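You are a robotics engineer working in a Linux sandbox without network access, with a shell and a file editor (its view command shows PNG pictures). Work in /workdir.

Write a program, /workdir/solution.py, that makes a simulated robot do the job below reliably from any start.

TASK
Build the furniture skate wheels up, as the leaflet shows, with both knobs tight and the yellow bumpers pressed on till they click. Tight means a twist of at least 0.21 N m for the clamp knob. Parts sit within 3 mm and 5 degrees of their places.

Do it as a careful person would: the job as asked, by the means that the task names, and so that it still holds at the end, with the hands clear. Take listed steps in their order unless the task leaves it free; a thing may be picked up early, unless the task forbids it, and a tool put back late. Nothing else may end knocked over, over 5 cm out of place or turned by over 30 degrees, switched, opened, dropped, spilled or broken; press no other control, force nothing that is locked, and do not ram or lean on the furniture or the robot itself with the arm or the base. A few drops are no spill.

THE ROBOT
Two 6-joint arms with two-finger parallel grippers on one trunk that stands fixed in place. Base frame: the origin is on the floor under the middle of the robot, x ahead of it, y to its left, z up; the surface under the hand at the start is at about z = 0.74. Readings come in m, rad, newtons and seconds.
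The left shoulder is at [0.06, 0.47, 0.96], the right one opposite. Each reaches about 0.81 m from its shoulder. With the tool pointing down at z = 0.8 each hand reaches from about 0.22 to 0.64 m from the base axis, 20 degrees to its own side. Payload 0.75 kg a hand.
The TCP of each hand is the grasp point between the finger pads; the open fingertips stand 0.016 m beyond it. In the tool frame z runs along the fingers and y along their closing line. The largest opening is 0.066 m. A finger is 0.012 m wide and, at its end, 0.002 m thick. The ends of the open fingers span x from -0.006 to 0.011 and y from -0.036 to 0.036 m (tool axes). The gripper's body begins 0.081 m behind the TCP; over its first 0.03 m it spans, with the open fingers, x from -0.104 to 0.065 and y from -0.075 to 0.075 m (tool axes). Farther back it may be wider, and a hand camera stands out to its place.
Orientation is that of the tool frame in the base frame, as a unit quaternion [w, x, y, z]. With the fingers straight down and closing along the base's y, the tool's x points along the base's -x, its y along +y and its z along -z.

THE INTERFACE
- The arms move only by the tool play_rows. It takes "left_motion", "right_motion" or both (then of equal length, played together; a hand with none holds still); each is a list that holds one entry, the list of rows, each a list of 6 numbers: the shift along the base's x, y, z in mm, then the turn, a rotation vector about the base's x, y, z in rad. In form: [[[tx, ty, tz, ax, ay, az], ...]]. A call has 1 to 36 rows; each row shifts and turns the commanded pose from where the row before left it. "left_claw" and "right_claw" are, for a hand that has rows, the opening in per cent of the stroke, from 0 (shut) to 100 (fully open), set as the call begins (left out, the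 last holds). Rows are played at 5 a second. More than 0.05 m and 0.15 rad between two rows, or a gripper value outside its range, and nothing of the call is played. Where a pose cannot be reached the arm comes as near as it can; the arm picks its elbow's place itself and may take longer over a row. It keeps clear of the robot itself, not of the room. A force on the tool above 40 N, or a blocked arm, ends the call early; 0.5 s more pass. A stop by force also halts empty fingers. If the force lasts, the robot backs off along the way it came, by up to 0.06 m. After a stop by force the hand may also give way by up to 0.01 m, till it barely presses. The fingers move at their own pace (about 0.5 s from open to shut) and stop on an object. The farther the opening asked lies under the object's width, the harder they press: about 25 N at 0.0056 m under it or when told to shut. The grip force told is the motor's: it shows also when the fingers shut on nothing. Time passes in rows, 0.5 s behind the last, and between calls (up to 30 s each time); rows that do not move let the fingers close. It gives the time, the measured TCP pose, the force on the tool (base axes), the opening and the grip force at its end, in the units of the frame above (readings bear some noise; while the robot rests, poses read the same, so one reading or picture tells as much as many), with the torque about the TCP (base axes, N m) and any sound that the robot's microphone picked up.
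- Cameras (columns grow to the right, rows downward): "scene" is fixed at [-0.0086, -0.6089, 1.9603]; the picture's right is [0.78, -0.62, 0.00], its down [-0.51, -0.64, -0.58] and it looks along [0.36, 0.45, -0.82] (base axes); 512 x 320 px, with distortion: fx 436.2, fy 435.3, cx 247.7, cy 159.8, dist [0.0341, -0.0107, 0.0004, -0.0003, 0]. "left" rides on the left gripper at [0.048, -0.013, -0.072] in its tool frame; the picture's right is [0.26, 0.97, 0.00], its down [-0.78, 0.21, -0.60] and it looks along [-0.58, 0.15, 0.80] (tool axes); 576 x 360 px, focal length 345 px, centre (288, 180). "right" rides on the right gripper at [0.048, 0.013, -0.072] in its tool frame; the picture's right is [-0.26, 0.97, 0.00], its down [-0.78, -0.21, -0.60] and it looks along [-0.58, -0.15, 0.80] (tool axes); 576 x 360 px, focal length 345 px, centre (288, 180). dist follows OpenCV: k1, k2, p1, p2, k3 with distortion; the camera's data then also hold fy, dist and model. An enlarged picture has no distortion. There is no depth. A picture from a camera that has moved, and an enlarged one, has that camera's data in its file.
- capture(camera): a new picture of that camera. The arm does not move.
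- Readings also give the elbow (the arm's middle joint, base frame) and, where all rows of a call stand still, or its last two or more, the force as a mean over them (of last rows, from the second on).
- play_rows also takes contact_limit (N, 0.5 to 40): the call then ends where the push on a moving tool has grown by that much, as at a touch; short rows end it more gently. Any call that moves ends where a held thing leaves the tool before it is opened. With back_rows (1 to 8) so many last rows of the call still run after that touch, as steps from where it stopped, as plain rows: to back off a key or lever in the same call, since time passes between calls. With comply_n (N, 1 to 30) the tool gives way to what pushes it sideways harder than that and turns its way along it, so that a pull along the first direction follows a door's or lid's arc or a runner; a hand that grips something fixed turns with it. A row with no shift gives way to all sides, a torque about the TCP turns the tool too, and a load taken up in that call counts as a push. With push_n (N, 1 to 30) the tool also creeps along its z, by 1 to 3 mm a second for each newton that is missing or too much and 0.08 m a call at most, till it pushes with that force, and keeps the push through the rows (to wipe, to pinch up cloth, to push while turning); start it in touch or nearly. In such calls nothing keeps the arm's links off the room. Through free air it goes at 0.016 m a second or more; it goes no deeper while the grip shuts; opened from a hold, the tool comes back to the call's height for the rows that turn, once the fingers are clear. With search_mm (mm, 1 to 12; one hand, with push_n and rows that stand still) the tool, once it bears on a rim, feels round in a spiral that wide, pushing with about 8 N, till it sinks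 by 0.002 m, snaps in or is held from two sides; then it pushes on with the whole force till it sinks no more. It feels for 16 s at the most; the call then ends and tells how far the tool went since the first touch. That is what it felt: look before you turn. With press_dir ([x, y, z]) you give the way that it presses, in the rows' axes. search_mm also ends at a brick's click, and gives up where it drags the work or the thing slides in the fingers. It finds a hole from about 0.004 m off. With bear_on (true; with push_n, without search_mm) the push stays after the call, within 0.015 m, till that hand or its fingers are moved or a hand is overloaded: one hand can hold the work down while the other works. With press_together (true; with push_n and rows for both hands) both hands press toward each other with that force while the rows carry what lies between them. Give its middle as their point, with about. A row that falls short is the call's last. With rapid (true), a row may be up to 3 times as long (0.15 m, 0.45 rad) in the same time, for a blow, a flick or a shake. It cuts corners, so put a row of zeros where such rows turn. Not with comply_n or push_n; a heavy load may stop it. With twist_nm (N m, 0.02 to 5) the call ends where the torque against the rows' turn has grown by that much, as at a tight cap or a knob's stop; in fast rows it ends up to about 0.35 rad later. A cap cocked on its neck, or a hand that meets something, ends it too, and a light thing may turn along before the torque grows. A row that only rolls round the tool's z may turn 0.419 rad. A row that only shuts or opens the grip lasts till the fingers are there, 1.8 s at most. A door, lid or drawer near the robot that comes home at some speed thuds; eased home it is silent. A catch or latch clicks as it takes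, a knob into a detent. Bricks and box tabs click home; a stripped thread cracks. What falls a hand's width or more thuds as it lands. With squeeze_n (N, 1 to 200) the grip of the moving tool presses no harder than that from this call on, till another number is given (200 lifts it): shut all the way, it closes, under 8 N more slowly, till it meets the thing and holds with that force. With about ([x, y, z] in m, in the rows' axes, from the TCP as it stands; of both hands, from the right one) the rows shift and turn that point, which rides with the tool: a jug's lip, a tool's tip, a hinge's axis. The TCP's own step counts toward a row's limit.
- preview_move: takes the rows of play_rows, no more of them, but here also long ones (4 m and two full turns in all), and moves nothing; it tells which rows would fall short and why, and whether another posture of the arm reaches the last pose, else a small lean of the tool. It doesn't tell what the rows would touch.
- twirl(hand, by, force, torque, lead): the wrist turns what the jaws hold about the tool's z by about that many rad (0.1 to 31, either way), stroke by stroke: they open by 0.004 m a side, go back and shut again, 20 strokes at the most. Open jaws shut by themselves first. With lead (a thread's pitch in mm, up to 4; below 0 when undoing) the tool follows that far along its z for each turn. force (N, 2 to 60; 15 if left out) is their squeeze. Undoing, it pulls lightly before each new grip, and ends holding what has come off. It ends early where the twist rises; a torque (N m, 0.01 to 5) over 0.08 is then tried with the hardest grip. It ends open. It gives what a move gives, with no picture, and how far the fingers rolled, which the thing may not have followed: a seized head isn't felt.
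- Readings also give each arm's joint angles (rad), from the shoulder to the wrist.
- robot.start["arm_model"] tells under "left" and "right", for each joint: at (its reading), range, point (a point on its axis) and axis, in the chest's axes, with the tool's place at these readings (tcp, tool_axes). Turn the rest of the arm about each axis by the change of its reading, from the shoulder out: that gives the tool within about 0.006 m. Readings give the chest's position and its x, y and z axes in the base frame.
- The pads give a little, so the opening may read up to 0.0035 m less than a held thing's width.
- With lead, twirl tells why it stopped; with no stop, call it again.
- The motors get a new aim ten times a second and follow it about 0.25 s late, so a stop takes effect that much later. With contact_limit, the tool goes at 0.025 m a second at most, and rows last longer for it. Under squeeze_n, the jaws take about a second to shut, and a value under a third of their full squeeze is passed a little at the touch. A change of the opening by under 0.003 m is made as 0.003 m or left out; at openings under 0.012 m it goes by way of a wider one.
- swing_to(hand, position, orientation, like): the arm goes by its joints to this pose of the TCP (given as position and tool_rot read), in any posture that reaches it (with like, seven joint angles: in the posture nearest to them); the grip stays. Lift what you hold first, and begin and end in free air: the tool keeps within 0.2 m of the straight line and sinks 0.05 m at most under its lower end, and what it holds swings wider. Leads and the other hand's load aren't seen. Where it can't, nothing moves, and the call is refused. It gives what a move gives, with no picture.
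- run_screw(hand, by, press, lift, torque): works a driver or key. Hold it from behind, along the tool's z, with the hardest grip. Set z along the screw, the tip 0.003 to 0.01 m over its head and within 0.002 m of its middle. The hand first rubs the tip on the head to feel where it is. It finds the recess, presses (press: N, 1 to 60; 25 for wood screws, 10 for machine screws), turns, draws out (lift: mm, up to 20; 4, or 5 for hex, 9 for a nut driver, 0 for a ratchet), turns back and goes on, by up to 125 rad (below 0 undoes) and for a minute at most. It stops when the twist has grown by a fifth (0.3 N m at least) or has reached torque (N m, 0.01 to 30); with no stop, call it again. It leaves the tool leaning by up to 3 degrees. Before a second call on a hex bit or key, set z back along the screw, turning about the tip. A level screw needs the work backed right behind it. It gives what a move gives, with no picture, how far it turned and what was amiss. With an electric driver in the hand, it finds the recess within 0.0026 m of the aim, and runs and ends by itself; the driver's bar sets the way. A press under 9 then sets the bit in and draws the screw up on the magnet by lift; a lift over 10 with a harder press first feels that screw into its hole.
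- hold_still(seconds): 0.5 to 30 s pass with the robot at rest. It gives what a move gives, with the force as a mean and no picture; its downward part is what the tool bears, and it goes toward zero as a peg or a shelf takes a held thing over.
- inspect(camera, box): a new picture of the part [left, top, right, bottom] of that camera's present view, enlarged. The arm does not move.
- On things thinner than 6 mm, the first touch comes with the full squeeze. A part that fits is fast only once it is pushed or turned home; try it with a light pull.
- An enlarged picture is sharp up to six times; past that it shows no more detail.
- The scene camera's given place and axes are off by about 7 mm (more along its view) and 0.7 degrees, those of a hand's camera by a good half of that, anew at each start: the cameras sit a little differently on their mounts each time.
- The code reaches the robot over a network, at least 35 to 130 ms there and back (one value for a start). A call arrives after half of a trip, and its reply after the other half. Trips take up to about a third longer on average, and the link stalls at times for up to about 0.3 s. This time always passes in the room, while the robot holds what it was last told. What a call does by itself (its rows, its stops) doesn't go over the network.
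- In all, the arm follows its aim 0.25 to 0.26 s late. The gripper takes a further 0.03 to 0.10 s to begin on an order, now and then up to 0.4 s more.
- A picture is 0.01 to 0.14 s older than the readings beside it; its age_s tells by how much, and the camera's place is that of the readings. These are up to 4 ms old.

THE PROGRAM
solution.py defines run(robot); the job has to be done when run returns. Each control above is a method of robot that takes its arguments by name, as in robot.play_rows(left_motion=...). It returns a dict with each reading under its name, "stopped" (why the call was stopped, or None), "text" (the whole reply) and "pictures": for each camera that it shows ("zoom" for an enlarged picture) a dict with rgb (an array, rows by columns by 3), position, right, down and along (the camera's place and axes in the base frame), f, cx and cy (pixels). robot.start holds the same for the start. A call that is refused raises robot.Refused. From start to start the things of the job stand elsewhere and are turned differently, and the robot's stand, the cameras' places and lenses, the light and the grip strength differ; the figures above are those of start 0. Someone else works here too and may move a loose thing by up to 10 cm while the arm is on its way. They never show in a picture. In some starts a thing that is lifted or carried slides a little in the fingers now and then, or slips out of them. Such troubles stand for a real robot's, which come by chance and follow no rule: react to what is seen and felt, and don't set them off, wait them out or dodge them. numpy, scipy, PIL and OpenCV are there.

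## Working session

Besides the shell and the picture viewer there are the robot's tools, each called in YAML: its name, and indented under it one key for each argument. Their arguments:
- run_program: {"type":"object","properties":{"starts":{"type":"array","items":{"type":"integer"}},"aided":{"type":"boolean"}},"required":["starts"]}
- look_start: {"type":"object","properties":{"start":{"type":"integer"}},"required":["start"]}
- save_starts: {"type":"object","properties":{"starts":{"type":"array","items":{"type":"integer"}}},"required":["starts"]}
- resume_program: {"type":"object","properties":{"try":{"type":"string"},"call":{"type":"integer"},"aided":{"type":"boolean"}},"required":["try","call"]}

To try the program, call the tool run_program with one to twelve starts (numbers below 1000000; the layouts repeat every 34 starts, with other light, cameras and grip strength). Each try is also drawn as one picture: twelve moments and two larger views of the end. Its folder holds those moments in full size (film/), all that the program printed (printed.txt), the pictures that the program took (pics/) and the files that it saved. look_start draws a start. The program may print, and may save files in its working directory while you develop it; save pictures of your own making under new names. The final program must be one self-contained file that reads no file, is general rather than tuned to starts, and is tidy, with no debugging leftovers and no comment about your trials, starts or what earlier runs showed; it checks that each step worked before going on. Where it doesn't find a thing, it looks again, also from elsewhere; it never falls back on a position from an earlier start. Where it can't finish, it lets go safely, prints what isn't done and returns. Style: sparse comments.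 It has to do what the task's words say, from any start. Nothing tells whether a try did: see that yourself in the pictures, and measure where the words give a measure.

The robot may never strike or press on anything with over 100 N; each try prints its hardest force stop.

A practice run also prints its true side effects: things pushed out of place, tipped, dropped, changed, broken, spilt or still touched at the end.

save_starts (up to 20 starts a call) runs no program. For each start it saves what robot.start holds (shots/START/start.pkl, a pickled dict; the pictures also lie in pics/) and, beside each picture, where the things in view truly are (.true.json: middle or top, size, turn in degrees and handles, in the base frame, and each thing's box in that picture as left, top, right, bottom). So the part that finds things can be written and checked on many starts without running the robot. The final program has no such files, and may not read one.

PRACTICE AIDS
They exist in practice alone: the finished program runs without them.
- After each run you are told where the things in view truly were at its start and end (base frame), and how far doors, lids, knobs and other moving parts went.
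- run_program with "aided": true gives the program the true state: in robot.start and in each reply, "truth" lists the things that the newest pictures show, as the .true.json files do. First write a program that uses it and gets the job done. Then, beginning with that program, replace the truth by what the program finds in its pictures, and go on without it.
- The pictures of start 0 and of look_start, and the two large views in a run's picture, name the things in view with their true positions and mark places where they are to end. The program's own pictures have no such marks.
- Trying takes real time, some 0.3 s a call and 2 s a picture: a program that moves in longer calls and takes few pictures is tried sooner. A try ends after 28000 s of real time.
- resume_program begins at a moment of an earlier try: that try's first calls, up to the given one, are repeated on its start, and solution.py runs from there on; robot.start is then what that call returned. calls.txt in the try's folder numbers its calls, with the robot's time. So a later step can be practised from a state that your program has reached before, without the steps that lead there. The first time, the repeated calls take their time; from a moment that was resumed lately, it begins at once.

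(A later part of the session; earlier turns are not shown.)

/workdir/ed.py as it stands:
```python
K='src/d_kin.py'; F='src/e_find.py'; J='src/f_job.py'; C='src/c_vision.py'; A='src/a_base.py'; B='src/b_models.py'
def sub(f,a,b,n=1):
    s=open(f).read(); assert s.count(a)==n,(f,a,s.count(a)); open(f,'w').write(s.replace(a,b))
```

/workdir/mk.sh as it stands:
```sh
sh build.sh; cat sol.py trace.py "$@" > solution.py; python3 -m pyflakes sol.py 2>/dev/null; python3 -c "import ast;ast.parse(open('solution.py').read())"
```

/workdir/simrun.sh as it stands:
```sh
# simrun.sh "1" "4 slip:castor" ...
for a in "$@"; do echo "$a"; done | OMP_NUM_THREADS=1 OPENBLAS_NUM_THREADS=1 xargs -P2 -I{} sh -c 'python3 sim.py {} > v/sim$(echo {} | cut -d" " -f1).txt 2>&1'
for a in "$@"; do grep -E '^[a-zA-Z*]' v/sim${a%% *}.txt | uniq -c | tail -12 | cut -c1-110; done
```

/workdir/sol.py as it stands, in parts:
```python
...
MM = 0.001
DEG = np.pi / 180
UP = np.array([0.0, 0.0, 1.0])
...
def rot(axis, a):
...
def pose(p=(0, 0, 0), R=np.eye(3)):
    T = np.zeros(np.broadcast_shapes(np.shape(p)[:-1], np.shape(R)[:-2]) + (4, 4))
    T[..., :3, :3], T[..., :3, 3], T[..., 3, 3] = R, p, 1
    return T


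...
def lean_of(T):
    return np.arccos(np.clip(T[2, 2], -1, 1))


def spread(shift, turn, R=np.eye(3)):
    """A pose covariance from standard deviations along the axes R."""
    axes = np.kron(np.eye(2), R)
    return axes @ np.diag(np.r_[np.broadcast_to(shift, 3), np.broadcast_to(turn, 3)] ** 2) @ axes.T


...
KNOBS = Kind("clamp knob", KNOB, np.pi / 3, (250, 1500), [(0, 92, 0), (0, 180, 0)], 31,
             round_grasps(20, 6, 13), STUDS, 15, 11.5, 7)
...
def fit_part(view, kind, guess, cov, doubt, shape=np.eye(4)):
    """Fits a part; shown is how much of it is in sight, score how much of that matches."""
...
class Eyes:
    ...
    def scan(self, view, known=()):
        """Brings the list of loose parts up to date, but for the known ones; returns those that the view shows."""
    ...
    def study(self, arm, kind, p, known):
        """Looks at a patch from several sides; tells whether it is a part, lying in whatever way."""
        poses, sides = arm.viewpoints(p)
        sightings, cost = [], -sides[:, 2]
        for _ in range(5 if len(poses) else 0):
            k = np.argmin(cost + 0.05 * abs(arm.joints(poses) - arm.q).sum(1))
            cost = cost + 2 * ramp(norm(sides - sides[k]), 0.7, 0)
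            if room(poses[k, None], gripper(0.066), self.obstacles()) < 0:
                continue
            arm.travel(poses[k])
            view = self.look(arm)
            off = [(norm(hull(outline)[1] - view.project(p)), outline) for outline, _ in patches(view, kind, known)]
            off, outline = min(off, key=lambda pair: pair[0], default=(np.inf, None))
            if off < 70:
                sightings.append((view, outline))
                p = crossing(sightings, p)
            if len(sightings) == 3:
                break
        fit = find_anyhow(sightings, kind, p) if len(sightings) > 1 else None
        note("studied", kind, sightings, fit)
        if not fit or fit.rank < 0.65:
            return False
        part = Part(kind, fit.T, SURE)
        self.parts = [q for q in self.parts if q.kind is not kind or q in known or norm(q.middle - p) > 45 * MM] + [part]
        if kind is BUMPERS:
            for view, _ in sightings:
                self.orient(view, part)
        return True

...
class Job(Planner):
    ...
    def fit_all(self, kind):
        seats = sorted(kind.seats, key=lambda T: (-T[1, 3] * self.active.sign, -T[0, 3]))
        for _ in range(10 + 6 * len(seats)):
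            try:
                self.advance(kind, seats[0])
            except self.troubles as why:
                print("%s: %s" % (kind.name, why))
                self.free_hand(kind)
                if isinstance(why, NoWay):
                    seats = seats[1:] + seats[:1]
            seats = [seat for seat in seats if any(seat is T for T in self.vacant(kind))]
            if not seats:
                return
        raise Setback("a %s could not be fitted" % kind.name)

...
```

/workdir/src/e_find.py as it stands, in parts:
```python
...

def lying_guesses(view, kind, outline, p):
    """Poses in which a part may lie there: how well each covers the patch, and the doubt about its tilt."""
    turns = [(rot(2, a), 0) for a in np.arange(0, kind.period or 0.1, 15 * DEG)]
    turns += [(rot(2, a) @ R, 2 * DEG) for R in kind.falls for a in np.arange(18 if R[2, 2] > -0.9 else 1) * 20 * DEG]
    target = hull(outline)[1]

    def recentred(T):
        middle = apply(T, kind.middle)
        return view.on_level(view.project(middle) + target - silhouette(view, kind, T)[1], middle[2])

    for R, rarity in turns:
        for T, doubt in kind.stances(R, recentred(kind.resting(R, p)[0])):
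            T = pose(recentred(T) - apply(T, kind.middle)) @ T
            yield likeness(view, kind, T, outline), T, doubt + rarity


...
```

```bash
cd /workdir; python3 - <<'E'
from ed import *
sub(J,'''        if not fit or fit.rank < 0.65:
            return False
''','''        if not fit or fit.rank < 0.65:
            return any(part.kind is kind and part not in known for view, _ in sightings for part in self.scan(view))
''')
sub(F,'''def lying_guesses(view, kind, outline, p):
    """Poses in which a part may lie there: how well each covers the patch, and the doubt about its tilt."""''','''def lying_guesses(view, kind, outline, p):
    """Poses in which a part may lie there: how like the patch each is, and the doubt about its tilt."""''')
E
sed -n '/^def patches/,/^def refind/p' src/e_find.py; grep -nE "PLAN|^[a-z]|STUDY|!|shoved" runs/025_start70/trace.txt | cut -c1-180 | sed -n 1,14p
```

```text
def patches(view, kind, known):
    """The outlines and places of what may be parts of a kind, other than the known ones."""
    free = ~view.covered(view.screens[:1] + [(kind.body, p.T) for p in known])
    mask, height = np.uint8(view.maps[kind.body[0].stuff] > 0.5), kind.middle[2]
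    if kind is not KNOBS:
        return list(blobs(view, mask & free, height, kind.area))
    found, brass = list(blobs(view, mask & free, height, kind.area)), view.maps["yellow"] > 0
    for hub, p in blobs(view, brass & free, 16 * MM, (80, 650)):
        R = rot(2, np.arange(18) * 20 * DEG) @ kind.falls[0]
        poses = pose(p - R @ KNOB[1].middle, R)
        dark = view.mean(view.maps["dark"] * mask * free + brass / 4, apply(poses, KNOB[0].core))
        if dark.max() > 0.25:
            found.append((silhouette(view, kind, poses[dark.argmax()])[0], apply(poses[dark.argmax()], kind.middle)))
    # On a shaded table a knob stands out only by being darker still.
    for level in np.arange(3.4, 4.7, 0.1):
        for outline, p in blobs(view, mask & free & (view.light < level), height, (520, 1100), 0.8):
            if all(overlap(outline, other) < 0.6 for other, _ in found):
                found.append((outline, p))
    return found


def overlap(shape, outline):
    shared = cv2.intersectConvexConvex(shape, outline)[0]
    return shared / (cv2.contourArea(shape) + cv2.contourArea(outline) - shared)


def silhouette(view, kind, T):
    return hull(view.project(apply(T, np.vstack([s.corners for s in kind.body]))))


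def likeness(view, kind, T, outline):
    """How well a part at T covers a patch; a knob's hub tells which way it points."""
    cover = overlap(silhouette(view, kind, T)[0], outline)
    if kind is KNOBS and lean_of(T) > 1:
        cover += 0.4 * view.mean(view.maps["yellow"] > 0, apply(T, KNOB[1].core)) - 0.15
    return cover


def lying_guesses(view, kind, outline, p):
    """Poses in which a part may lie there: how like the patch each is, and the doubt about its tilt."""
    turns = [(rot(2, a), 0) for a in np.arange(0, kind.period or 0.1, 15 * DEG)]
    turns += [(rot(2, a) @ R, 2 * DEG) for R in kind.falls for a in np.arange(18 if R[2, 2] > -0.9 else 1) * 20 * DEG]
    target = hull(outline)[1]

    def recentred(T):
        middle = apply(T, kind.middle)
        return view.on_level(view.project(middle) + target - silhouette(view, kind, T)[1], middle[2])

    for R, rarity in turns:
        for T, doubt in kind.stances(R, recentred(kind.resting(R, p)[0])):
            T = pose(recentred(T) - apply(T, kind.middle)) @ T
            yield likeness(view, kind, T, outline), T, doubt + rarity


def fit_part(view, kind, guess, cov, doubt, shape=np.eye(4)):
    """Fits a part; shown is how much of it is in sight, score how much of that matches."""
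    centre = apply(guess, kind.middle)
    fit = Fit([view], [s.moved(shape) for s in kind.solids], guess, cov, centre, reaches(view, centre, doubt))
    P = apply(fit.T, kind.solids[0].points[::3])
    fit.shown = np.mean(view.holds(view.project(P)) & ~view.hidden(P, view.screens[:1]))
    fit.score = fit.share if fit.count > 8 else 0.0
    return fit


def best_fit(view, kind, guesses, shift):
    """The best fit from a list of poses with the doubt about their tilt; the doubtful ones count less."""
    fits = []
    for T, doubt in guesses:
        cov = spread((shift, shift, doubt / 35), (doubt, doubt, 40 * shift)) + view.doubt_at(apply(T, kind.middle))
        spins = (0, 30) if kind is KNOBS and lean_of(T) > 1 else [0]
        cov += spread(0, UP * 15 * DEG * (len(spins) - 1), T[:3, :3])
        fit = max((fit_part(view, kind, T @ pose(R=rot(2, a * DEG)), cov, max(shift, 6 * MM)) for a in spins), key=lambda f: f.score)
        fit.rank = fit.score - doubt / 2
        fits.append(fit)
        if fit.rank > 0.94:
            break
    return max(fits, key=lambda f: f.rank)


def find(view, kind, outline, p):
    """The best fit of a loose part to a patch."""
    guesses = [g[1:] for g in sorted(lying_guesses(view, kind, outline, p), key=lambda g: g[2] / 2 - g[0])[:8]]
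    fit = best_fit(view, kind, guesses, 8 * MM)
    if fit.score < 0.75 and (abs(p[:2]) < np.add((0.119, 0.169), kind.radius)).all():
        propped = best_fit(view, kind, [(raised(T, 5 * MM), 14 * DEG) for T, _ in guesses[:4]], 8 * MM)
        fit = max(fit, propped, key=lambda f: f.rank)
    return fit


def refind(view, kind, T):
32: 21  48.1 PLAN castor [64.0 -85.0 0.0] right cost 3.6 from [128.7 -381.2 -20.8]  lean 25 q [ 19  62  41 -25  71 -38] -> lean 25 q [  36   63   36    8   55 -141]
62: 54  91.7 PLAN castor [-64.0 -85.0 0.0] right cost 1.8 from [135.2 -281.8 -21.1]  lean 23 q [ 22  56  53 -10  48 146] -> lean 22 q [38 54 53 24 69 32]
81: 75 125.2 PLAN castor [64.0 85.0 0.0] left cost 0.7 from [-15.2 235.1 -20.4]  lean 30 q [-31  31 107  47  21 116] -> lean 30 q [-41  54  57  28  48 131]
99: 98 154.8 PLAN castor [-64.0 85.0 0.0] left cost 3.2 from [158.4 267.2 -21.4]  lean 39 q [ -11   55   63  -31   30 -111] -> lean 53 q [-52  35 109 112  28  24]
106:castor: it has shifted too far in the fingers
114:119 195.3 PLAN castor [-64.0 85.0 0.0] left cost 1.4 from [-19.7 218.8 -20.5]  lean 16 q [-33  38  88  21  48 107] -> lean 15 q [-46  40  79  16  50 132]
132:138 218.6 PLAN keeper bar [0.0 85.0 3.0] left cost 1.0 from [106.1 407.3 -20.8]  lean 20 q [  3  57  55 -19  65 -82] -> lean 20 q [-43  48  68  20  49 133]
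153:164 259.4 PLAN keeper bar [0.0 -85.0 3.0] right cost 0.7 from [-33.9 -366.9 -21.2]  lean 25 q [ 28  38  95 -31  52 -62] -> lean 25 q [  48   55   55  -22   53 -118]
174:188 292.3 PLAN clamp knob [0.0 -85.0 15.0] right cost 0.5 from [57.3 -363.2 -21.2]  lean 25 q [ 11  37  94  19  24 148] -> lean 25 q [ 38  48  64  13  43 155]
278:384 ! stopped in row 6 (right hand): the torque grew by the amount asked; th []
311:425 717.1 PLAN clamp knob [0.0 85.0 15.0] left cost 0.4 from [29.2 365.3 -19.8]  lean 15 q [  -7   36   94   -9   36 -140] -> lean 15 q [ -36   47   65   -5   54 -147]
375:554 ! stopped in row 5 (left hand): the torque grew by the amount asked; the []
391:575 1027.8 PLAN bumper [87.0 137.0 0.0] left cost 0.8 from [-181.3 224.0 -35.0]  lean 25 q [-28  36 102 -16  61 -26] -> lean 25 q [ -25   55   55  -16   49 -130]
422:609 !  ['heard: snap']
```

```bash
cd /workdir; python3 - <<'E'
from ed import *
sub(F,'''        spins = (0, 30) if kind is KNOBS and lean_of(T) > 1 else [0]
        cov += spread(0, UP * 15 * DEG * (len(spins) - 1), T[:3, :3])
        fit = max((fit_part(view, kind, T @ pose(R=rot(2, a * DEG)), cov, max(shift, 6 * MM)) for a in spins), key=lambda f: f.score)
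''','''        starts = [T]
        if kind is KNOBS and lean_of(T) > 1:
            starts, cov = [T, T @ pose(R=rot(2, 30 * DEG))], cov + spread(0, UP * 15 * DEG, T[:3, :3])
        fit = max((fit_part(view, kind, start, cov, max(shift, 6 * MM)) for start in starts), key=lambda f: f.score)
''')
E
sh mk.sh; grep -nE "PLAN|^[a-z]|STUDY|!|shoved|refit keeper" runs/025_start80/trace.txt | cut -c1-180 | sed -n 5,40p
```

```text
112:keeper bar: no way was found to bring it there
119:112 170.6 STUDY keeper bar 3 rank 0.99 n 485 at [163.5 281.8 -25.6] yaw 96 lean 28.9 afloat -0.6 []
120:112 170.6 PLAN keeper bar [0.0 -85.0 3.0] right cost 2.2 from [109.9 -441.1 -20.7]  lean 24 q [-13  63  45  25  75 129] -> lean 5 q [  35   52   57   -3   68 -144]
122:116 184.2   refit keeper bar sc 1.00 n 126 shown 0.73 at [111.6 -442.1 -20.6] yaw 29 lean 21.2 x [1.8 -1.1 0.1 0.2 1.4 -1.9]
154:154 234.2   refit keeper bar sc 0.99 n 122 shown 0.79 at [0.6 -84.2 2.7] yaw 0 lean 0.3 x [0.6 -0.0 0.8 0.1 0.0 0.3]
156:157 245.9   refit keeper bar sc 0.81 n 66 shown 0.29 at [162.3 281.3 -25.5] yaw 95 lean 28.1 x [-1.2 -0.6 0.1 -0.5 -0.8 -0.9]
158:162 254.3   shoved miss [1.2 -1.2 3.7 -0.2 -0.6 -0.3] F [18.7, -4.2, -8.2] M [0.01, 0.21, -0.19] w 0.0 tq -0.12
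159:keeper bar: no way was found to bring it there
166:173 271.3 STUDY keeper bar 3 rank 0.99 n 487 at [165.9 264.4 -26.3] yaw 97 lean 26.5 afloat -0.8 []
167:keeper bar: no way was found to bring it there
174:182 281.0 STUDY keeper bar 3 []
176:185 291.6   refit keeper bar sc 1.00 n 96 shown 0.33 at [165.1 263.9 -25.5] yaw 97 lean 25.6 x [-1.0 -0.4 0.1 -1.2 -1.3 -0.3]
178:188 298.0   shoved miss [-2.8 -10.0 1.2 -0.6 -0.1 -0.8] F [18.5, -2.8, -8.9] M [-0.03, 0.28, -0.04] w 0.0 tq 0.02
179:keeper bar: no way was found to bring it there
187:200 324.9 STUDY keeper bar 3 rank 0.96 n 493 at [163.6 252.8 -24.3] yaw 99 lean 27.2 afloat 0.5 []
188:keeper bar: no way was found to bring it there
196:211 355.3 STUDY keeper bar 3 rank 0.99 n 516 at [163.6 253.4 -25.4] yaw 99 lean 27.0 afloat -0.7 []
198:213 361.4   refit keeper bar sc 0.92 n 54 shown 0.29 at [163.4 252.1 -23.6] yaw 99 lean 25.7 x [-0.3 -1.3 1.1 -0.9 -1.3 -0.3]
200:217 369.0   shoved miss [-1.4 -7.8 2.1 -0.6 -0.2 -0.7] F [18.6, -4.5, -8.4] M [0.0, 0.32, -0.03] w 0.0 tq 0.02
201:keeper bar: no way was found to bring it there
208:228 387.7 STUDY keeper bar 3 []
209:228 387.7 PLAN keeper bar [0.0 85.0 3.0] left cost 6.6 from [155.2 239.3 -17.6] STAGE [-60.0 300.0 -21.2] lean 31 q [ -19   59   52  -22   41 -148] -> lean 45 q [-45  31 125 10
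211:231 398.9   refit keeper bar sc 0.92 n 157 shown 0.76 at [155.3 239.2 -18.7] yaw 121 lean 16.6 x [0.3 0.1 3.2 3.6 -4.8 -0.4]
221:245 425.3   refit keeper bar sc 1.00 n 114 shown 0.62 at [-57.9 299.4 -21.7] yaw 179 lean 0.5 x [1.3 -0.9 0.7 0.1 -0.6 -0.5]
222:245 425.3 PLAN keeper bar [0.0 85.0 3.0] left cost 1.5 from [-57.9 299.4 -21.7]  lean 30 q [-37  31 112  56  19  94] -> lean 30 q [-50  62  44  25  56 121]
224:247 427.6   refit keeper bar sc 1.00 n 137 shown 0.88 at [-58.3 299.6 -21.5] yaw 179 lean 0.3 x [-0.4 0.2 0.2 0.2 0.2 -0.0]
242:268 452.4   refit keeper bar sc 0.95 n 170 shown 0.88 at [-0.7 85.4 1.7] yaw 180 lean 0.3 x [-0.3 0.2 1.9 0.2 -0.2 0.1]
243:268 452.4 PLAN clamp knob [0.0 85.0 15.0] left cost 0.6 from [74.6 257.6 -21.1]  lean 30 q [-29  47  77  12  27 161] -> lean 30 q [-46  52  59  11  40 159]
353:483 ! stopped in row 8 (left hand): the torque grew by the amount asked; the []
383:518 878.6 PLAN clamp knob [0.0 -85.0 15.0] right cost 0.4 from [142.7 -357.0 -20.9]  lean 20 q [  1  55  58  11  51 148] -> lean 20 q [ 30  41  76  13  47 142]
447:625 ! stopped in row 4 (right hand): the torque grew by the amount asked; th []
469:652 1186.5 PLAN bumper [87.0 -137.0 0.0] right cost 0.6 from [-83.2 -321.1 -20.9]  lean 25 q [  4  23 126  51  21  92] -> lean 25 q [ 20  53  59  20  51 131]
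488:672 !  ['heard: snap']
492:676 1221.1 PLAN bumper [-87.0 -137.0 0.0] right cost 0.3 from [-111.6 -242.3 -20.5]  lean 15 q [ 18  24 120  21  28 122] -> lean 15 q [ 29  31 100  16  40 123]
510:696 !  ['heard: snap']
514:700 1250.4 PLAN bumper [87.0 137.0 0.0] left cost 1.2 from [-104.9 225.2 -20.7]  lean 40 q [-25  36 107 -71  37 -56] -> lean 40 q [ -33   56   59  -20   25 -152]
```

```bash
cd /workdir; python3 - <<'E'
from ed import *
sub(J,"range(10 + 6 * len(seats))","range(18 + 5 * len(seats))")
E
sh mk.sh; timeout 570 sh simrun.sh "11" "14 move:clamp_knob"
```

```text
      1 The skate is built.
      1 calls 749 pics 69 time 1005 cpu 92
      1 RESULT 11 ++++++++++++ calls 748
      1 ** moved clamp knob [ 0.1  0.4 -0. ]
      1 clamp knob: it is no longer where it was
      1 bumper: it lies otherwise than it seemed
      1 The skate is built.
      1 calls 623 pics 106 time 964 cpu 131
      1 RESULT 14 ++++++++++++ calls 620
```

run_program:
  starts: [113,116,133,147,119,114,100,101,102,103,104,105]

```text
start 113: the program ran to its end; ended at 1441 s after 911 calls; force stops 0; side effects: none; picture: runs/026_start113/film.png
truly, at the start (base frame, m): castor middle [0.57, 0.265, 0.775], turned -90.0 degrees; castor middle [0.723, 0.3, 0.775], turned 65.0 degrees; castor middle [0.57, -0.205, 0.775], turned -90.0 degrees; castor middle [0.736, -0.252, 0.775], turned 162.0 degrees; keeper bar middle [0.658, 0.479, 0.758], turned 177.0 degrees; keeper bar middle [0.637, -0.295, 0.76], turned 99.0 degrees; corner bumper middle [0.493, 0.273, 0.764], turned 47.0 degrees; corner bumper middle [0.503, 0.36, 0.764], turned -14.0 degrees; corner bumper middle [0.48, -0.195, 0.764], turned 90.0 degrees; corner bumper middle [0.457,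 -0.304, 0.764], turned 180.0 degrees; clamp knob middle [0.555, 0.446, 0.767], turned -4.0 degrees; clamp knob middle [0.672, -0.445, 0.755], turned 14.0 degrees; castor wheel middle [0.57, 0.265, 0.788], turned to -0.0 degrees (shut 0.0, open 360.0); skate deck middle [0.585, 0.03, 0.777], turned -90.0 degrees; skate job board middle [0.585, 0.03, 0.752], turned -90.0 degrees; castor wheel middle [0.57, -0.205, 0.788], turned to -0.0 degrees (shut 0.0, open 360.0)
truly, at the end (base frame, m): castor middle [0.648, 0.113, 0.796], turned -90.0 degrees; castor middle [0.52, 0.114, 0.796], turned 90.0 degrees; castor middle [0.648, -0.056, 0.796], turned -90.0 degrees; castor middle [0.52, -0.056, 0.796], turned 90.0 degrees; keeper bar middle [0.583, 0.114, 0.784], turned 89.0 degrees; keeper bar middle [0.583, -0.057, 0.784], turned 90.0 degrees; corner bumper middle [0.671, 0.166, 0.785], turned 73.0 degrees; corner bumper middle [0.497, 0.166, 0.785], turned -41.0 degrees; corner bumper middle [0.671, -0.108, 0.785], turned 75.0 degrees; corner bumper middle [0.497, -0.108, 0.785], turned -151.0 degrees; clamp knob middle [0.584, 0.114, 0.803], turned -111.0 degrees; clamp knob middle [0.584, -0.056, 0.803], turned 124.0 degrees; orange t-shirt middle [0.571, -0.571, 0.772], its own corners (two of the hem, then the upper outer ends) [[0.486, -0.585, 0.742], [0.563, -0.567, 0.741], [0.619, -0.669, 0.741], [0.514, -0.497, 0.741]], the middle of its top edge [0.661, -0.599, 0.742], 20% lying open; towel middle [0.572, 0.686, 0.761], its own corners [[0.536, 0.659, 0.743], [0.622, 0.581, 0.743], [0.601, 0.842, 0.745], [0.438, 0.687, 0.744]], 30% lying open
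truly, parts that move: castor wheel turns from 0 (shut) to 360 (open) degrees: -0 at the start, -0 to -0 on the way, 0 at the end; castor wheel turns from 0 (shut) to 360 (open) degrees: -0 at the start, -0.2 to -0 on the way, -0.2 at the end; castor wheel turns from 0 (shut) to 360 (open) degrees: 0 at the start, -1.7 to 0 on the way, -1.7 at the end; castor wheel turns from 0 (shut) to 360 (open) degrees: -0 at the start, -0 to -0 on the way, -0 at the end; castor wheel turns from 0 (shut) to 360 (open) degrees: -0 at the start, -0 to -0 on the way, -0 at the end; castor wheel turns from 0 (shut) to 360 (open) degrees: -17.7 at the start, -17.7 to -17.7 on the way, -17.7 at the end; castor wheel turns from 0 (shut) to 360 (open) degrees: -17.8 at the start, -17.8 to -17.8 on the way, -17.8 at the end; castor wheel turns from 0 (shut) to 360 (open) degrees: -17.8 at the start, -17.8 to -17.8 on the way, -17.8 at the end
The skate is built.
calls 912 pics 72 time 1441 cpu 47

start 116: the program ran to its end; ended at 1170 s after 702 calls; force stops 0; side effects: none; picture: runs/026_start116/film.png
truly, at the start (base frame, m): castor middle [0.52, 0.265, 0.775], turned -90.0 degrees; castor middle [0.582, 0.359, 0.775], turned -83.0 degrees; castor middle [0.685, -0.307, 0.775], turned -30.0 degrees; castor middle [0.549, -0.373, 0.775], turned 7.0 degrees; keeper bar middle [0.651, 0.365, 0.76], turned 3.0 degrees; keeper bar middle [0.58, -0.241, 0.76], turned -179.0 degrees; corner bumper middle [0.369, 0.271, 0.758], turned -9.0 degrees; corner bumper middle [0.381, 0.332, 0.764], turned -135.0 degrees; corner bumper middle [0.356, -0.188, 0.75], turned 142.0 degrees; corner bumper middle [0.383, -0.271, 0.764], turned 115.0 degrees; clamp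 knob middle [0.565, 0.446, 0.767], turned 153.0 degrees; clamp knob middle [0.62, -0.455, 0.755], turned -176.0 degrees; castor wheel middle [0.52, 0.265, 0.788], turned to 0.0 degrees (shut 0.0, open 360.0); skate deck middle [0.535, 0.03, 0.777], turned -90.0 degrees; skate job board middle [0.535, 0.03, 0.752], turned -90.0 degrees; castor wheel middle [0.549, -0.373, 0.788], turned to 0.0 degrees (shut 0.0, open 360.0)
truly, at the end (base frame, m): castor middle [0.473, 0.116, 0.796], turned -90.0 degrees; castor middle [0.601, 0.116, 0.796], turned -90.0 degrees; castor middle [0.473, -0.053, 0.796], turned 90.0 degrees; castor middle [0.601, -0.053, 0.796], turned 90.0 degrees; keeper bar middle [0.537, 0.116, 0.784], turned 90.0 degrees; keeper bar middle [0.538, -0.053, 0.784], turned 89.0 degrees; corner bumper middle [0.45, 0.169, 0.785], turned 54.0 degrees; corner bumper middle [0.624, 0.169, 0.785], turned -122.0 degrees; corner bumper middle [0.45, -0.105, 0.785], turned 103.0 degrees; corner bumper middle [0.624, -0.105, 0.785], turned 101.0 degrees; clamp knob middle [0.537, 0.117, 0.803], turned 70.0 degrees; clamp knob middle [0.537, -0.053, 0.803], turned -74.0 degrees; orange t-shirt middle [0.521, -0.571, 0.772], its own corners (two of the hem, then the upper outer ends) [[0.436, -0.585, 0.742], [0.513, -0.567, 0.741], [0.569, -0.669, 0.741], [0.464, -0.497, 0.741]], the middle of its top edge [0.611, -0.599, 0.742], 20% lying open; towel middle [0.522, 0.686, 0.761], its own corners [[0.486, 0.659, 0.743], [0.572, 0.581, 0.743], [0.551, 0.842, 0.745], [0.388, 0.687, 0.744]], 30% lying open
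truly, parts that move: castor wheel turns from 0 (shut) to 360 (open) degrees: 0 at the start, 0 to 0.5 on the way, 0.5 at the end; castor wheel turns from 0 (shut) to 360 (open) degrees: 0 at the start, -0.3 to 0 on the way, -0.3 at the end; castor wheel turns from 0 (shut) to 360 (open) degrees: -0 at the start, -0 to -0 on the way, -0 at the end; castor wheel turns from 0 (shut) to 360 (open) degrees: -0 at the start, -0 to -0 on the way, -0 at the end; castor wheel turns from 0 (shut) to 360 (open) degrees: -0.5 at the start, -0.5 to -0.5 on the way, -0.5 at the end; castor wheel turns from 0 (shut) to 360 (open) degrees: 11 at the start, 0.8 to 11.2 on the way, 0.8 at the end; castor wheel turns from 0 (shut) to 360 (open) degrees: 10.5 at the start, 10.5 to 10.5 on the way, 10.5 at the end; castor wheel turns from 0 (shut) to 360 (open) degrees: -1.5 at the start, -1.5 to -1.5 on the way, -1.5 at the end
The skate is built.
calls 703 pics 78 time 1170 cpu 50

start 133: the program ran to its end; ended at 1164 s after 700 calls; force stops 1, the hardest at 40 N; side effects: none; picture: runs/026_start133/film.png
truly, at the start (base frame, m): castor middle [0.52, 0.215, 0.775], turned -90.0 degrees; castor middle [0.674, 0.262, 0.775], turned 3.0 degrees; castor middle [0.531, -0.27, 0.775], turned 177.0 degrees; castor middle [0.63, -0.255, 0.775], turned -90.0 degrees; keeper bar middle [0.515, 0.428, 0.758], turned 9.0 degrees; keeper bar middle [0.638, -0.368, 0.76], turned -131.0 degrees; corner bumper middle [0.422, 0.391, 0.764], turned 61.0 degrees; corner bumper middle [0.411, 0.228, 0.764], turned -111.0 degrees; corner bumper middle [0.43, -0.245, 0.764], turned 90.0 degrees; corner bumper middle [0.468, -0.386, 0.764], turned 163.0 degrees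; clamp knob middle [0.594, 0.402, 0.767], turned -91.0 degrees; clamp knob middle [0.484, -0.473, 0.754], turned 13.0 degrees; castor wheel middle [0.531, -0.27, 0.788], turned to 0.0 degrees (shut 0.0, open 360.0); skate deck middle [0.535, -0.02, 0.777], turned -90.0 degrees; skate job board middle [0.535, -0.02, 0.752], turned -90.0 degrees; castor wheel middle [0.63, -0.255, 0.788], turned to 0.0 degrees (shut 0.0, open 360.0)
truly, at the end (base frame, m): castor middle [0.6, 0.064, 0.796], turned -90.0 degrees; castor middle [0.471, 0.064, 0.796], turned -89.0 degrees; castor middle [0.472, -0.105, 0.796], turned -90.0 degrees; castor middle [0.6, -0.105, 0.796], turned -90.0 degrees; keeper bar middle [0.535, 0.064, 0.784], turned -91.0 degrees; keeper bar middle [0.536, -0.105, 0.784], turned -90.0 degrees; corner bumper middle [0.448, 0.116, 0.785], turned 15.0 degrees; corner bumper middle [0.448, -0.158, 0.785], turned 105.0 degrees; clamp knob middle [0.535, 0.064, 0.803], turned 169.0 degrees; clamp knob middle [0.535, -0.106, 0.803], turned -29.0 degrees; orange t-shirt middle [0.521, -0.621, 0.772], its own corners (two of the hem, then the upper outer ends) [[0.436, -0.635, 0.742], [0.513, -0.617, 0.741], [0.569, -0.719, 0.741], [0.464, -0.547, 0.741]], the middle of its top edge [0.611, -0.649, 0.742], 20% lying open; towel middle [0.522, 0.636, 0.761], its own corners [[0.486, 0.609, 0.743], [0.572, 0.531, 0.743], [0.551, 0.792, 0.745], [0.388, 0.637, 0.744]], 30% lying open
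truly, parts that move: castor wheel turns from 0 (shut) to 360 (open) degrees: 0 at the start, 0 to 0 on the way, 0 at the end; castor wheel turns from 0 (shut) to 360 (open) degrees: 0 at the start, 0 to 0 on the way, 0 at the end; castor wheel turns from 0 (shut) to 360 (open) degrees: 0 at the start, -0.6 to 0 on the way, -0.6 at the end; castor wheel turns from 0 (shut) to 360 (open) degrees: -0 at the start, -0 to -0 on the way, -0 at the end; castor wheel turns from 0 (shut) to 360 (open) degrees: -0.7 at the start, -0.7 to -0.7 on the way, -0.7 at the end; castor wheel turns from 0 (shut) to 360 (open) degrees: -0.8 at the start, -0.8 to -0.8 on the way, -0.8 at the end; castor wheel turns from 0 (shut) to 360 (open) degrees: -0.8 at the start, -0.8 to -0.8 on the way, -0.8 at the end; castor wheel turns from 0 (shut) to 360 (open) degrees: -0.8 at the start, -0.8 to -0.8 on the way, -0.8 at the end
keeper bar: stopped in row 4 (right hand): the held thing left the tool; the commanded pose is now the measured one
The skate is built.
calls 701 pics 87 time 1164 cpu 44

start 147: the program ran to its end; ended at 1397 s after 872 calls; force stops 0; side effects: none; picture: runs/026_start147/film.png
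truly, at the start (base frame, m): castor middle [0.57, 0.265, 0.775], turned -90.0 degrees; castor middle [0.723, 0.3, 0.775], turned 65.0 degrees; castor middle [0.57, -0.205, 0.775], turned -90.0 degrees; castor middle [0.736, -0.252, 0.775], turned 162.0 degrees; keeper bar middle [0.658, 0.479, 0.758], turned 177.0 degrees; keeper bar middle [0.637, -0.295, 0.76], turned 99.0 degrees; corner bumper middle [0.493, 0.273, 0.764], turned 47.0 degrees; corner bumper middle [0.503, 0.36, 0.764], turned -14.0 degrees; corner bumper middle [0.48, -0.195, 0.764], turned 90.0 degrees; corner bumper middle [0.457, -0.304, 0.764], turned 180.0 degrees; clamp knob middle [0.555, 0.446, 0.767], turned -4.0 degrees; clamp knob middle [0.672, -0.445, 0.755], turned 14.0 degrees; castor wheel middle [0.57, -0.205, 0.788], turned to -0.0 degrees (shut 0.0, open 360.0); castor wheel middle [0.57, 0.265, 0.788], turned to -0.0 degrees (shut 0.0, open 360.0); skate deck middle [0.585, 0.03, 0.777], turned -90.0 degrees; skate job board middle [0.585, 0.03, 0.752], turned -90.0 degrees
truly, at the end (base frame, m): castor middle [0.649, 0.115, 0.796], turned -90.0 degrees; castor middle [0.52, 0.116, 0.796], turned 90.0 degrees; castor middle [0.649, -0.054, 0.796], turned -90.0 degrees; castor middle [0.521, -0.055, 0.796], turned 90.0 degrees; keeper bar middle [0.585, 0.116, 0.784], turned 89.0 degrees; keeper bar middle [0.585, -0.054, 0.784], turned 90.0 degrees; corner bumper middle [0.672, 0.167, 0.785], turned 76.0 degrees; corner bumper middle [0.498, 0.167, 0.785], turned -45.0 degrees; corner bumper middle [0.498, -0.107, 0.785], turned 93.0 degrees; corner bumper middle [0.672, -0.107, 0.785], turned 135.0 degrees; clamp knob middle [0.585, 0.115, 0.803], turned -110.0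 degrees; clamp knob middle [0.585, -0.055, 0.803], turned 116.0 degrees; orange t-shirt middle [0.571, -0.571, 0.772], its own corners (two of the hem, then the upper outer ends) [[0.486, -0.585, 0.742], [0.563, -0.567, 0.741], [0.619, -0.669, 0.741], [0.514, -0.497, 0.741]], the middle of its top edge [0.661, -0.599, 0.742], 20% lying open; towel middle [0.572, 0.686, 0.761], its own corners [[0.536, 0.659, 0.743], [0.622, 0.581, 0.743], [0.601, 0.842, 0.745], [0.438, 0.687, 0.744]], 30% lying open
truly, parts that move: castor wheel turns from 0 (shut) to 360 (open) degrees: -0 at the start, -0 to -0 on the way, -0 at the end; castor wheel turns from 0 (shut) to 360 (open) degrees: -0 at the start, -0 to -0 on the way, -0 at the end; castor wheel turns from 0 (shut) to 360 (open) degrees: 0 at the start, 0 to 0.2 on the way, 0.2 at the end; castor wheel turns from 0 (shut) to 360 (open) degrees: -0 at the start, -0 to -0 on the way, 0 at the end; castor wheel turns from 0 (shut) to 360 (open) degrees: -1.3 at the start, -1.3 to -1.3 on the way, -1.3 at the end; castor wheel turns from 0 (shut) to 360 (open) degrees: -0.9 at the start, -0.9 to -0.9 on the way, -0.9 at the end; castor wheel turns from 0 (shut) to 360 (open) degrees: -17.6 at the start, -17.7 to -17.6 on the way, -17.7 at the end; castor wheel turns from 0 (shut) to 360 (open) degrees: -17.8 at the start, -17.8 to -0 on the way, -17.1 at the end
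The skate is built.
calls 873 pics 73 time 1397 cpu 44

start 119: the program ran to its end; ended at 1296 s after 782 calls; force stops 0; side effects: none; picture: runs/026_start119/film.png
truly, at the start (base frame, m): castor middle [0.52, 0.165, 0.775], turned -90.0 degrees; castor middle [0.706, 0.205, 0.771], turned -17.0 degrees; castor middle [0.52, -0.305, 0.775], turned -90.0 degrees; castor middle [0.656, -0.457, 0.775], turned 85.0 degrees; keeper bar middle [0.554, 0.236, 0.76], turned -87.0 degrees; keeper bar middle [0.537, -0.465, 0.76], turned 2.0 degrees; corner bumper middle [0.498, 0.363, 0.764], turned -75.0 degrees; corner bumper middle [0.403, 0.22, 0.764], turned 173.0 degrees; corner bumper middle [0.359, -0.292, 0.75], turned -52.0 degrees; corner bumper middle [0.48, -0.384, 0.764], turned -147.0 degrees; clamp knob middle [0.632, 0.318, 0.767], turned 134.0 degrees; clamp knob middle [0.593, -0.333, 0.767], turned -23.0 degrees; castor wheel middle [0.52, -0.305, 0.788], turned to -0.0 degrees (shut 0.0, open 360.0); skate deck middle [0.535, -0.07, 0.777], turned -90.0 degrees; skate job board middle [0.535, -0.07, 0.752], turned -90.0 degrees; castor wheel middle [0.52, 0.165, 0.788], turned to -0.0 degrees (shut 0.0, open 360.0)
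truly, at the end (base frame, m): castor middle [0.599, 0.016, 0.796], turned -90.0 degrees; castor middle [0.471, 0.016, 0.796], turned -91.0 degrees; castor middle [0.598, -0.153, 0.796], turned -90.0 degrees; castor middle [0.471, -0.153, 0.796], turned 90.0 degrees; keeper bar middle [0.534, 0.016, 0.784], turned -91.0 degrees; keeper bar middle [0.536, -0.153, 0.784], turned 90.0 degrees; corner bumper middle [0.448, 0.068, 0.785], turned -107.0 degrees; corner bumper middle [0.622, 0.068, 0.785], turned -127.0 degrees; corner bumper middle [0.448, -0.206, 0.785], turned -26.0 degrees; corner bumper middle [0.622, -0.206, 0.785], turned -132.0 degrees; clamp knob middle [0.535, 0.016, 0.803], turned 47.0 degrees; clamp knob middle [0.535, -0.154, 0.803], turned -51.0 degrees; towel middle [0.522, 0.586, 0.761], its own corners [[0.486, 0.559, 0.743], [0.571, 0.481, 0.743], [0.55, 0.743, 0.745], [0.388, 0.587, 0.744]], 30% lying open; orange t-shirt middle [0.521, -0.67, 0.772], its own corners (two of the hem, then the upper outer ends) [[0.436, -0.685, 0.742], [0.513, -0.667, 0.741], [0.569, -0.769, 0.741], [0.464, -0.597, 0.741]], the middle of its top edge [0.611, -0.698, 0.742], 20% lying open
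truly, parts that move: castor wheel turns from 0 (shut) to 360 (open) degrees: -0 at the start, -0 to -0 on the way, -0 at the end; castor wheel turns from 0 (shut) to 360 (open) degrees: -0 at the start, -0 to -0 on the way, -0 at the end; castor wheel turns from 0 (shut) to 360 (open) degrees: -0 at the start, -0.9 to -0 on the way, -0.9 at the end; castor wheel turns from 0 (shut) to 360 (open) degrees: 0 at the start, 0 to 0 on the way, 0 at the end; castor wheel turns from 0 (shut) to 360 (open) degrees: -2.2 at the start, -2.2 to -2 on the way, -2 at the end; castor wheel turns from 0 (shut) to 360 (open) degrees: -0.5 at the start, -0.5 to -0.5 on the way, -0.5 at the end; castor wheel turns from 0 (shut) to 360 (open) degrees: -0.4 at the start, -0.4 to -0.4 on the way, -0.4 at the end; castor wheel turns from 0 (shut) to 360 (open) degrees: -0.9 at the start, -0.9 to -0.9 on the way, -0.9 at the end
bumper: the fingers did not close on it
The skate is built.
calls 783 pics 74 time 1296 cpu 52

start 114: the program ran to its end; ended at 1657 s after 1022 calls; force stops 1, the hardest at 40 N; side effects: none; picture: runs/026_start114/film.png
truly, at the start (base frame, m): castor middle [0.52, 0.165, 0.775], turned -90.0 degrees; castor middle [0.634, 0.326, 0.775], turned 171.0 degrees; castor middle [0.514, -0.317, 0.775], turned -173.0 degrees; castor middle [0.595, -0.373, 0.775], turned -172.0 degrees; keeper bar middle [0.701, 0.211, 0.755], turned 8.0 degrees; keeper bar middle [0.645, -0.513, 0.759], turned -58.0 degrees; corner bumper middle [0.43, 0.155, 0.764], turned 90.0 degrees; corner bumper middle [0.357, 0.202, 0.75], turned 97.0 degrees; corner bumper middle [0.423, -0.312, 0.764], turned 132.0 degrees; corner bumper middle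 [0.452, -0.391, 0.764], turned -175.0 degrees; clamp knob middle [0.61, 0.187, 0.767], turned 12.0 degrees; clamp knob middle [0.678, -0.427, 0.767], turned -47.0 degrees; towel middle [0.522, 0.586, 0.761], its own corners [[0.486, 0.559, 0.743], [0.572, 0.481, 0.743], [0.551, 0.742, 0.745], [0.388, 0.587, 0.744]], 30% lying open; castor wheel middle [0.514, -0.317, 0.788], turned to -0.0 degrees (shut 0.0, open 360.0); skate deck middle [0.535, -0.07, 0.777], turned -90.0 degrees; skate job board middle [0.535, -0.07, 0.752], turned -90.0 degrees
truly, at the end (base frame, m): castor middle [0.6, 0.013, 0.796], turned -90.0 degrees; castor middle [0.473, 0.014, 0.796], turned 90.0 degrees; castor middle [0.6, -0.156, 0.796], turned -90.0 degrees; castor middle [0.472, -0.155, 0.796], turned -90.0 degrees; keeper bar middle [0.537, 0.013, 0.784], turned 89.0 degrees; keeper bar middle [0.536, -0.155, 0.784], turned 89.0 degrees; corner bumper middle [0.623, 0.065, 0.785], turned 136.0 degrees; corner bumper middle [0.449, 0.066, 0.785], turned 96.0 degrees; corner bumper middle [0.622, -0.209, 0.785], turned 86.0 degrees; corner bumper middle [0.448, -0.208, 0.785], turned -144.0 degrees; clamp knob middle [0.536, 0.014, 0.803], turned -61.0 degrees; clamp knob middle [0.535, -0.156, 0.803], turned -71.0 degrees; towel middle [0.522, 0.586, 0.761], its own corners [[0.486, 0.559, 0.743], [0.572, 0.481, 0.743], [0.551, 0.742, 0.745], [0.388, 0.587, 0.744]], 30% lying open; orange t-shirt middle [0.521, -0.671, 0.772], its own corners (two of the hem, then the upper outer ends) [[0.436, -0.685, 0.742], [0.513, -0.667, 0.741], [0.569, -0.769, 0.741], [0.464, -0.597, 0.741]], the middle of its top edge [0.611, -0.699, 0.742], 20% lying open
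truly, parts that move: castor wheel turns from 0 (shut) to 360 (open) degrees: -0 at the start, -0 to 0.3 on the way, 0.3 at the end; castor wheel turns from 0 (shut) to 360 (open) degrees: -0 at the start, -0 to -0 on the way, 0 at the end; castor wheel turns from 0 (shut) to 360 (open) degrees: 0 at the start, -1.2 to 0 on the way, -1.2 at the end; castor wheel turns from 0 (shut) to 360 (open) degrees: -0 at the start, -0.3 to -0 on the way, -0.3 at the end; castor wheel turns from 0 (shut) to 360 (open) degrees: -0 at the start, -0 to -0 on the way, -0 at the end; castor wheel turns from 0 (shut) to 360 (open) degrees: 0.3 at the start, 0.3 to 0.3 on the way, 0.3 at the end; castor wheel turns from 0 (shut) to 360 (open) degrees: 0.3 at the start, 0.3 to 0.3 on the way, 0.3 at the end; castor wheel turns from 0 (shut) to 360 (open) degrees: 0.3 at the start, 0.3 to 0.3 on the way, 0.3 at the end
keeper bar: no way was found to bring it there
bumper: it is no longer where it was
bumper: it is no longer where it was
bumper: it is no longer where it was
bumper: it is no longer where it was
The skate is built.
calls 1023 pics 144 time 1656 cpu 92

start 100: the program ran to its end; ended at 1088 s after 636 calls; force stops 0; side effects: none; picture: runs/026_start100/film.png
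truly, at the start (base frame, m): castor middle [0.529, 0.239, 0.775], turned -14.0 degrees; castor middle [0.707, 0.257, 0.772], turned 126.0 degrees; castor middle [0.573, -0.443, 0.775], turned -26.0 degrees; castor middle [0.667, -0.331, 0.775], turned 160.0 degrees; keeper bar middle [0.653, 0.362, 0.76], turned -47.0 degrees; keeper bar middle [0.643, -0.439, 0.76], turned -179.0 degrees; corner bumper middle [0.465, 0.411, 0.764], turned 150.0 degrees; corner bumper middle [0.441, 0.341, 0.764], turned -53.0 degrees; corner bumper middle [0.394, -0.248, 0.764], turned -75.0 degrees; corner bumper middle [0.346, -0.307, 0.75], turned -142.0 degrees; clamp knob middle [0.543, 0.369, 0.767], turned 106.0 degrees; clamp knob middle [0.5, -0.423, 0.767], turned -8.0 degrees; skate deck middle [0.535, -0.02, 0.777], turned -90.0 degrees; skate job board middle [0.535, -0.02, 0.752], turned -90.0 degrees; castor wheel middle [0.573, -0.443, 0.788], turned to 0.0 degrees (shut 0.0, open 360.0); castor wheel middle [0.667, -0.331, 0.788], turned to -0.0 degrees (shut 0.0, open 360.0)
truly, at the end (base frame, m): castor middle [0.6, 0.063, 0.796], turned -90.0 degrees; castor middle [0.472, 0.063, 0.796], turned 90.0 degrees; castor middle [0.6, -0.106, 0.796], turned 90.0 degrees; castor middle [0.471, -0.106, 0.796], turned -90.0 degrees; keeper bar middle [0.537, 0.063, 0.784], turned -91.0 degrees; keeper bar middle [0.536, -0.106, 0.784], turned -90.0 degrees; corner bumper middle [0.449, 0.116, 0.785], turned 104.0 degrees; corner bumper middle [0.623, 0.115, 0.785], turned -55.0 degrees; corner bumper middle [0.622, -0.159, 0.785], turned -90.0 degrees; corner bumper middle [0.448, -0.158, 0.785], turned -114.0 degrees; clamp knob middle [0.536, 0.064, 0.803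], turned 26.0 degrees; clamp knob middle [0.535, -0.106, 0.803], turned -23.0 degrees; towel middle [0.522, 0.636, 0.761], its own corners [[0.486, 0.609, 0.743], [0.572, 0.531, 0.743], [0.551, 0.792, 0.745], [0.388, 0.637, 0.744]], 30% lying open; orange t-shirt middle [0.521, -0.621, 0.772], its own corners (two of the hem, then the upper outer ends) [[0.436, -0.635, 0.742], [0.513, -0.617, 0.741], [0.569, -0.719, 0.741], [0.464, -0.547, 0.741]], the middle of its top edge [0.611, -0.649, 0.742], 20% lying open
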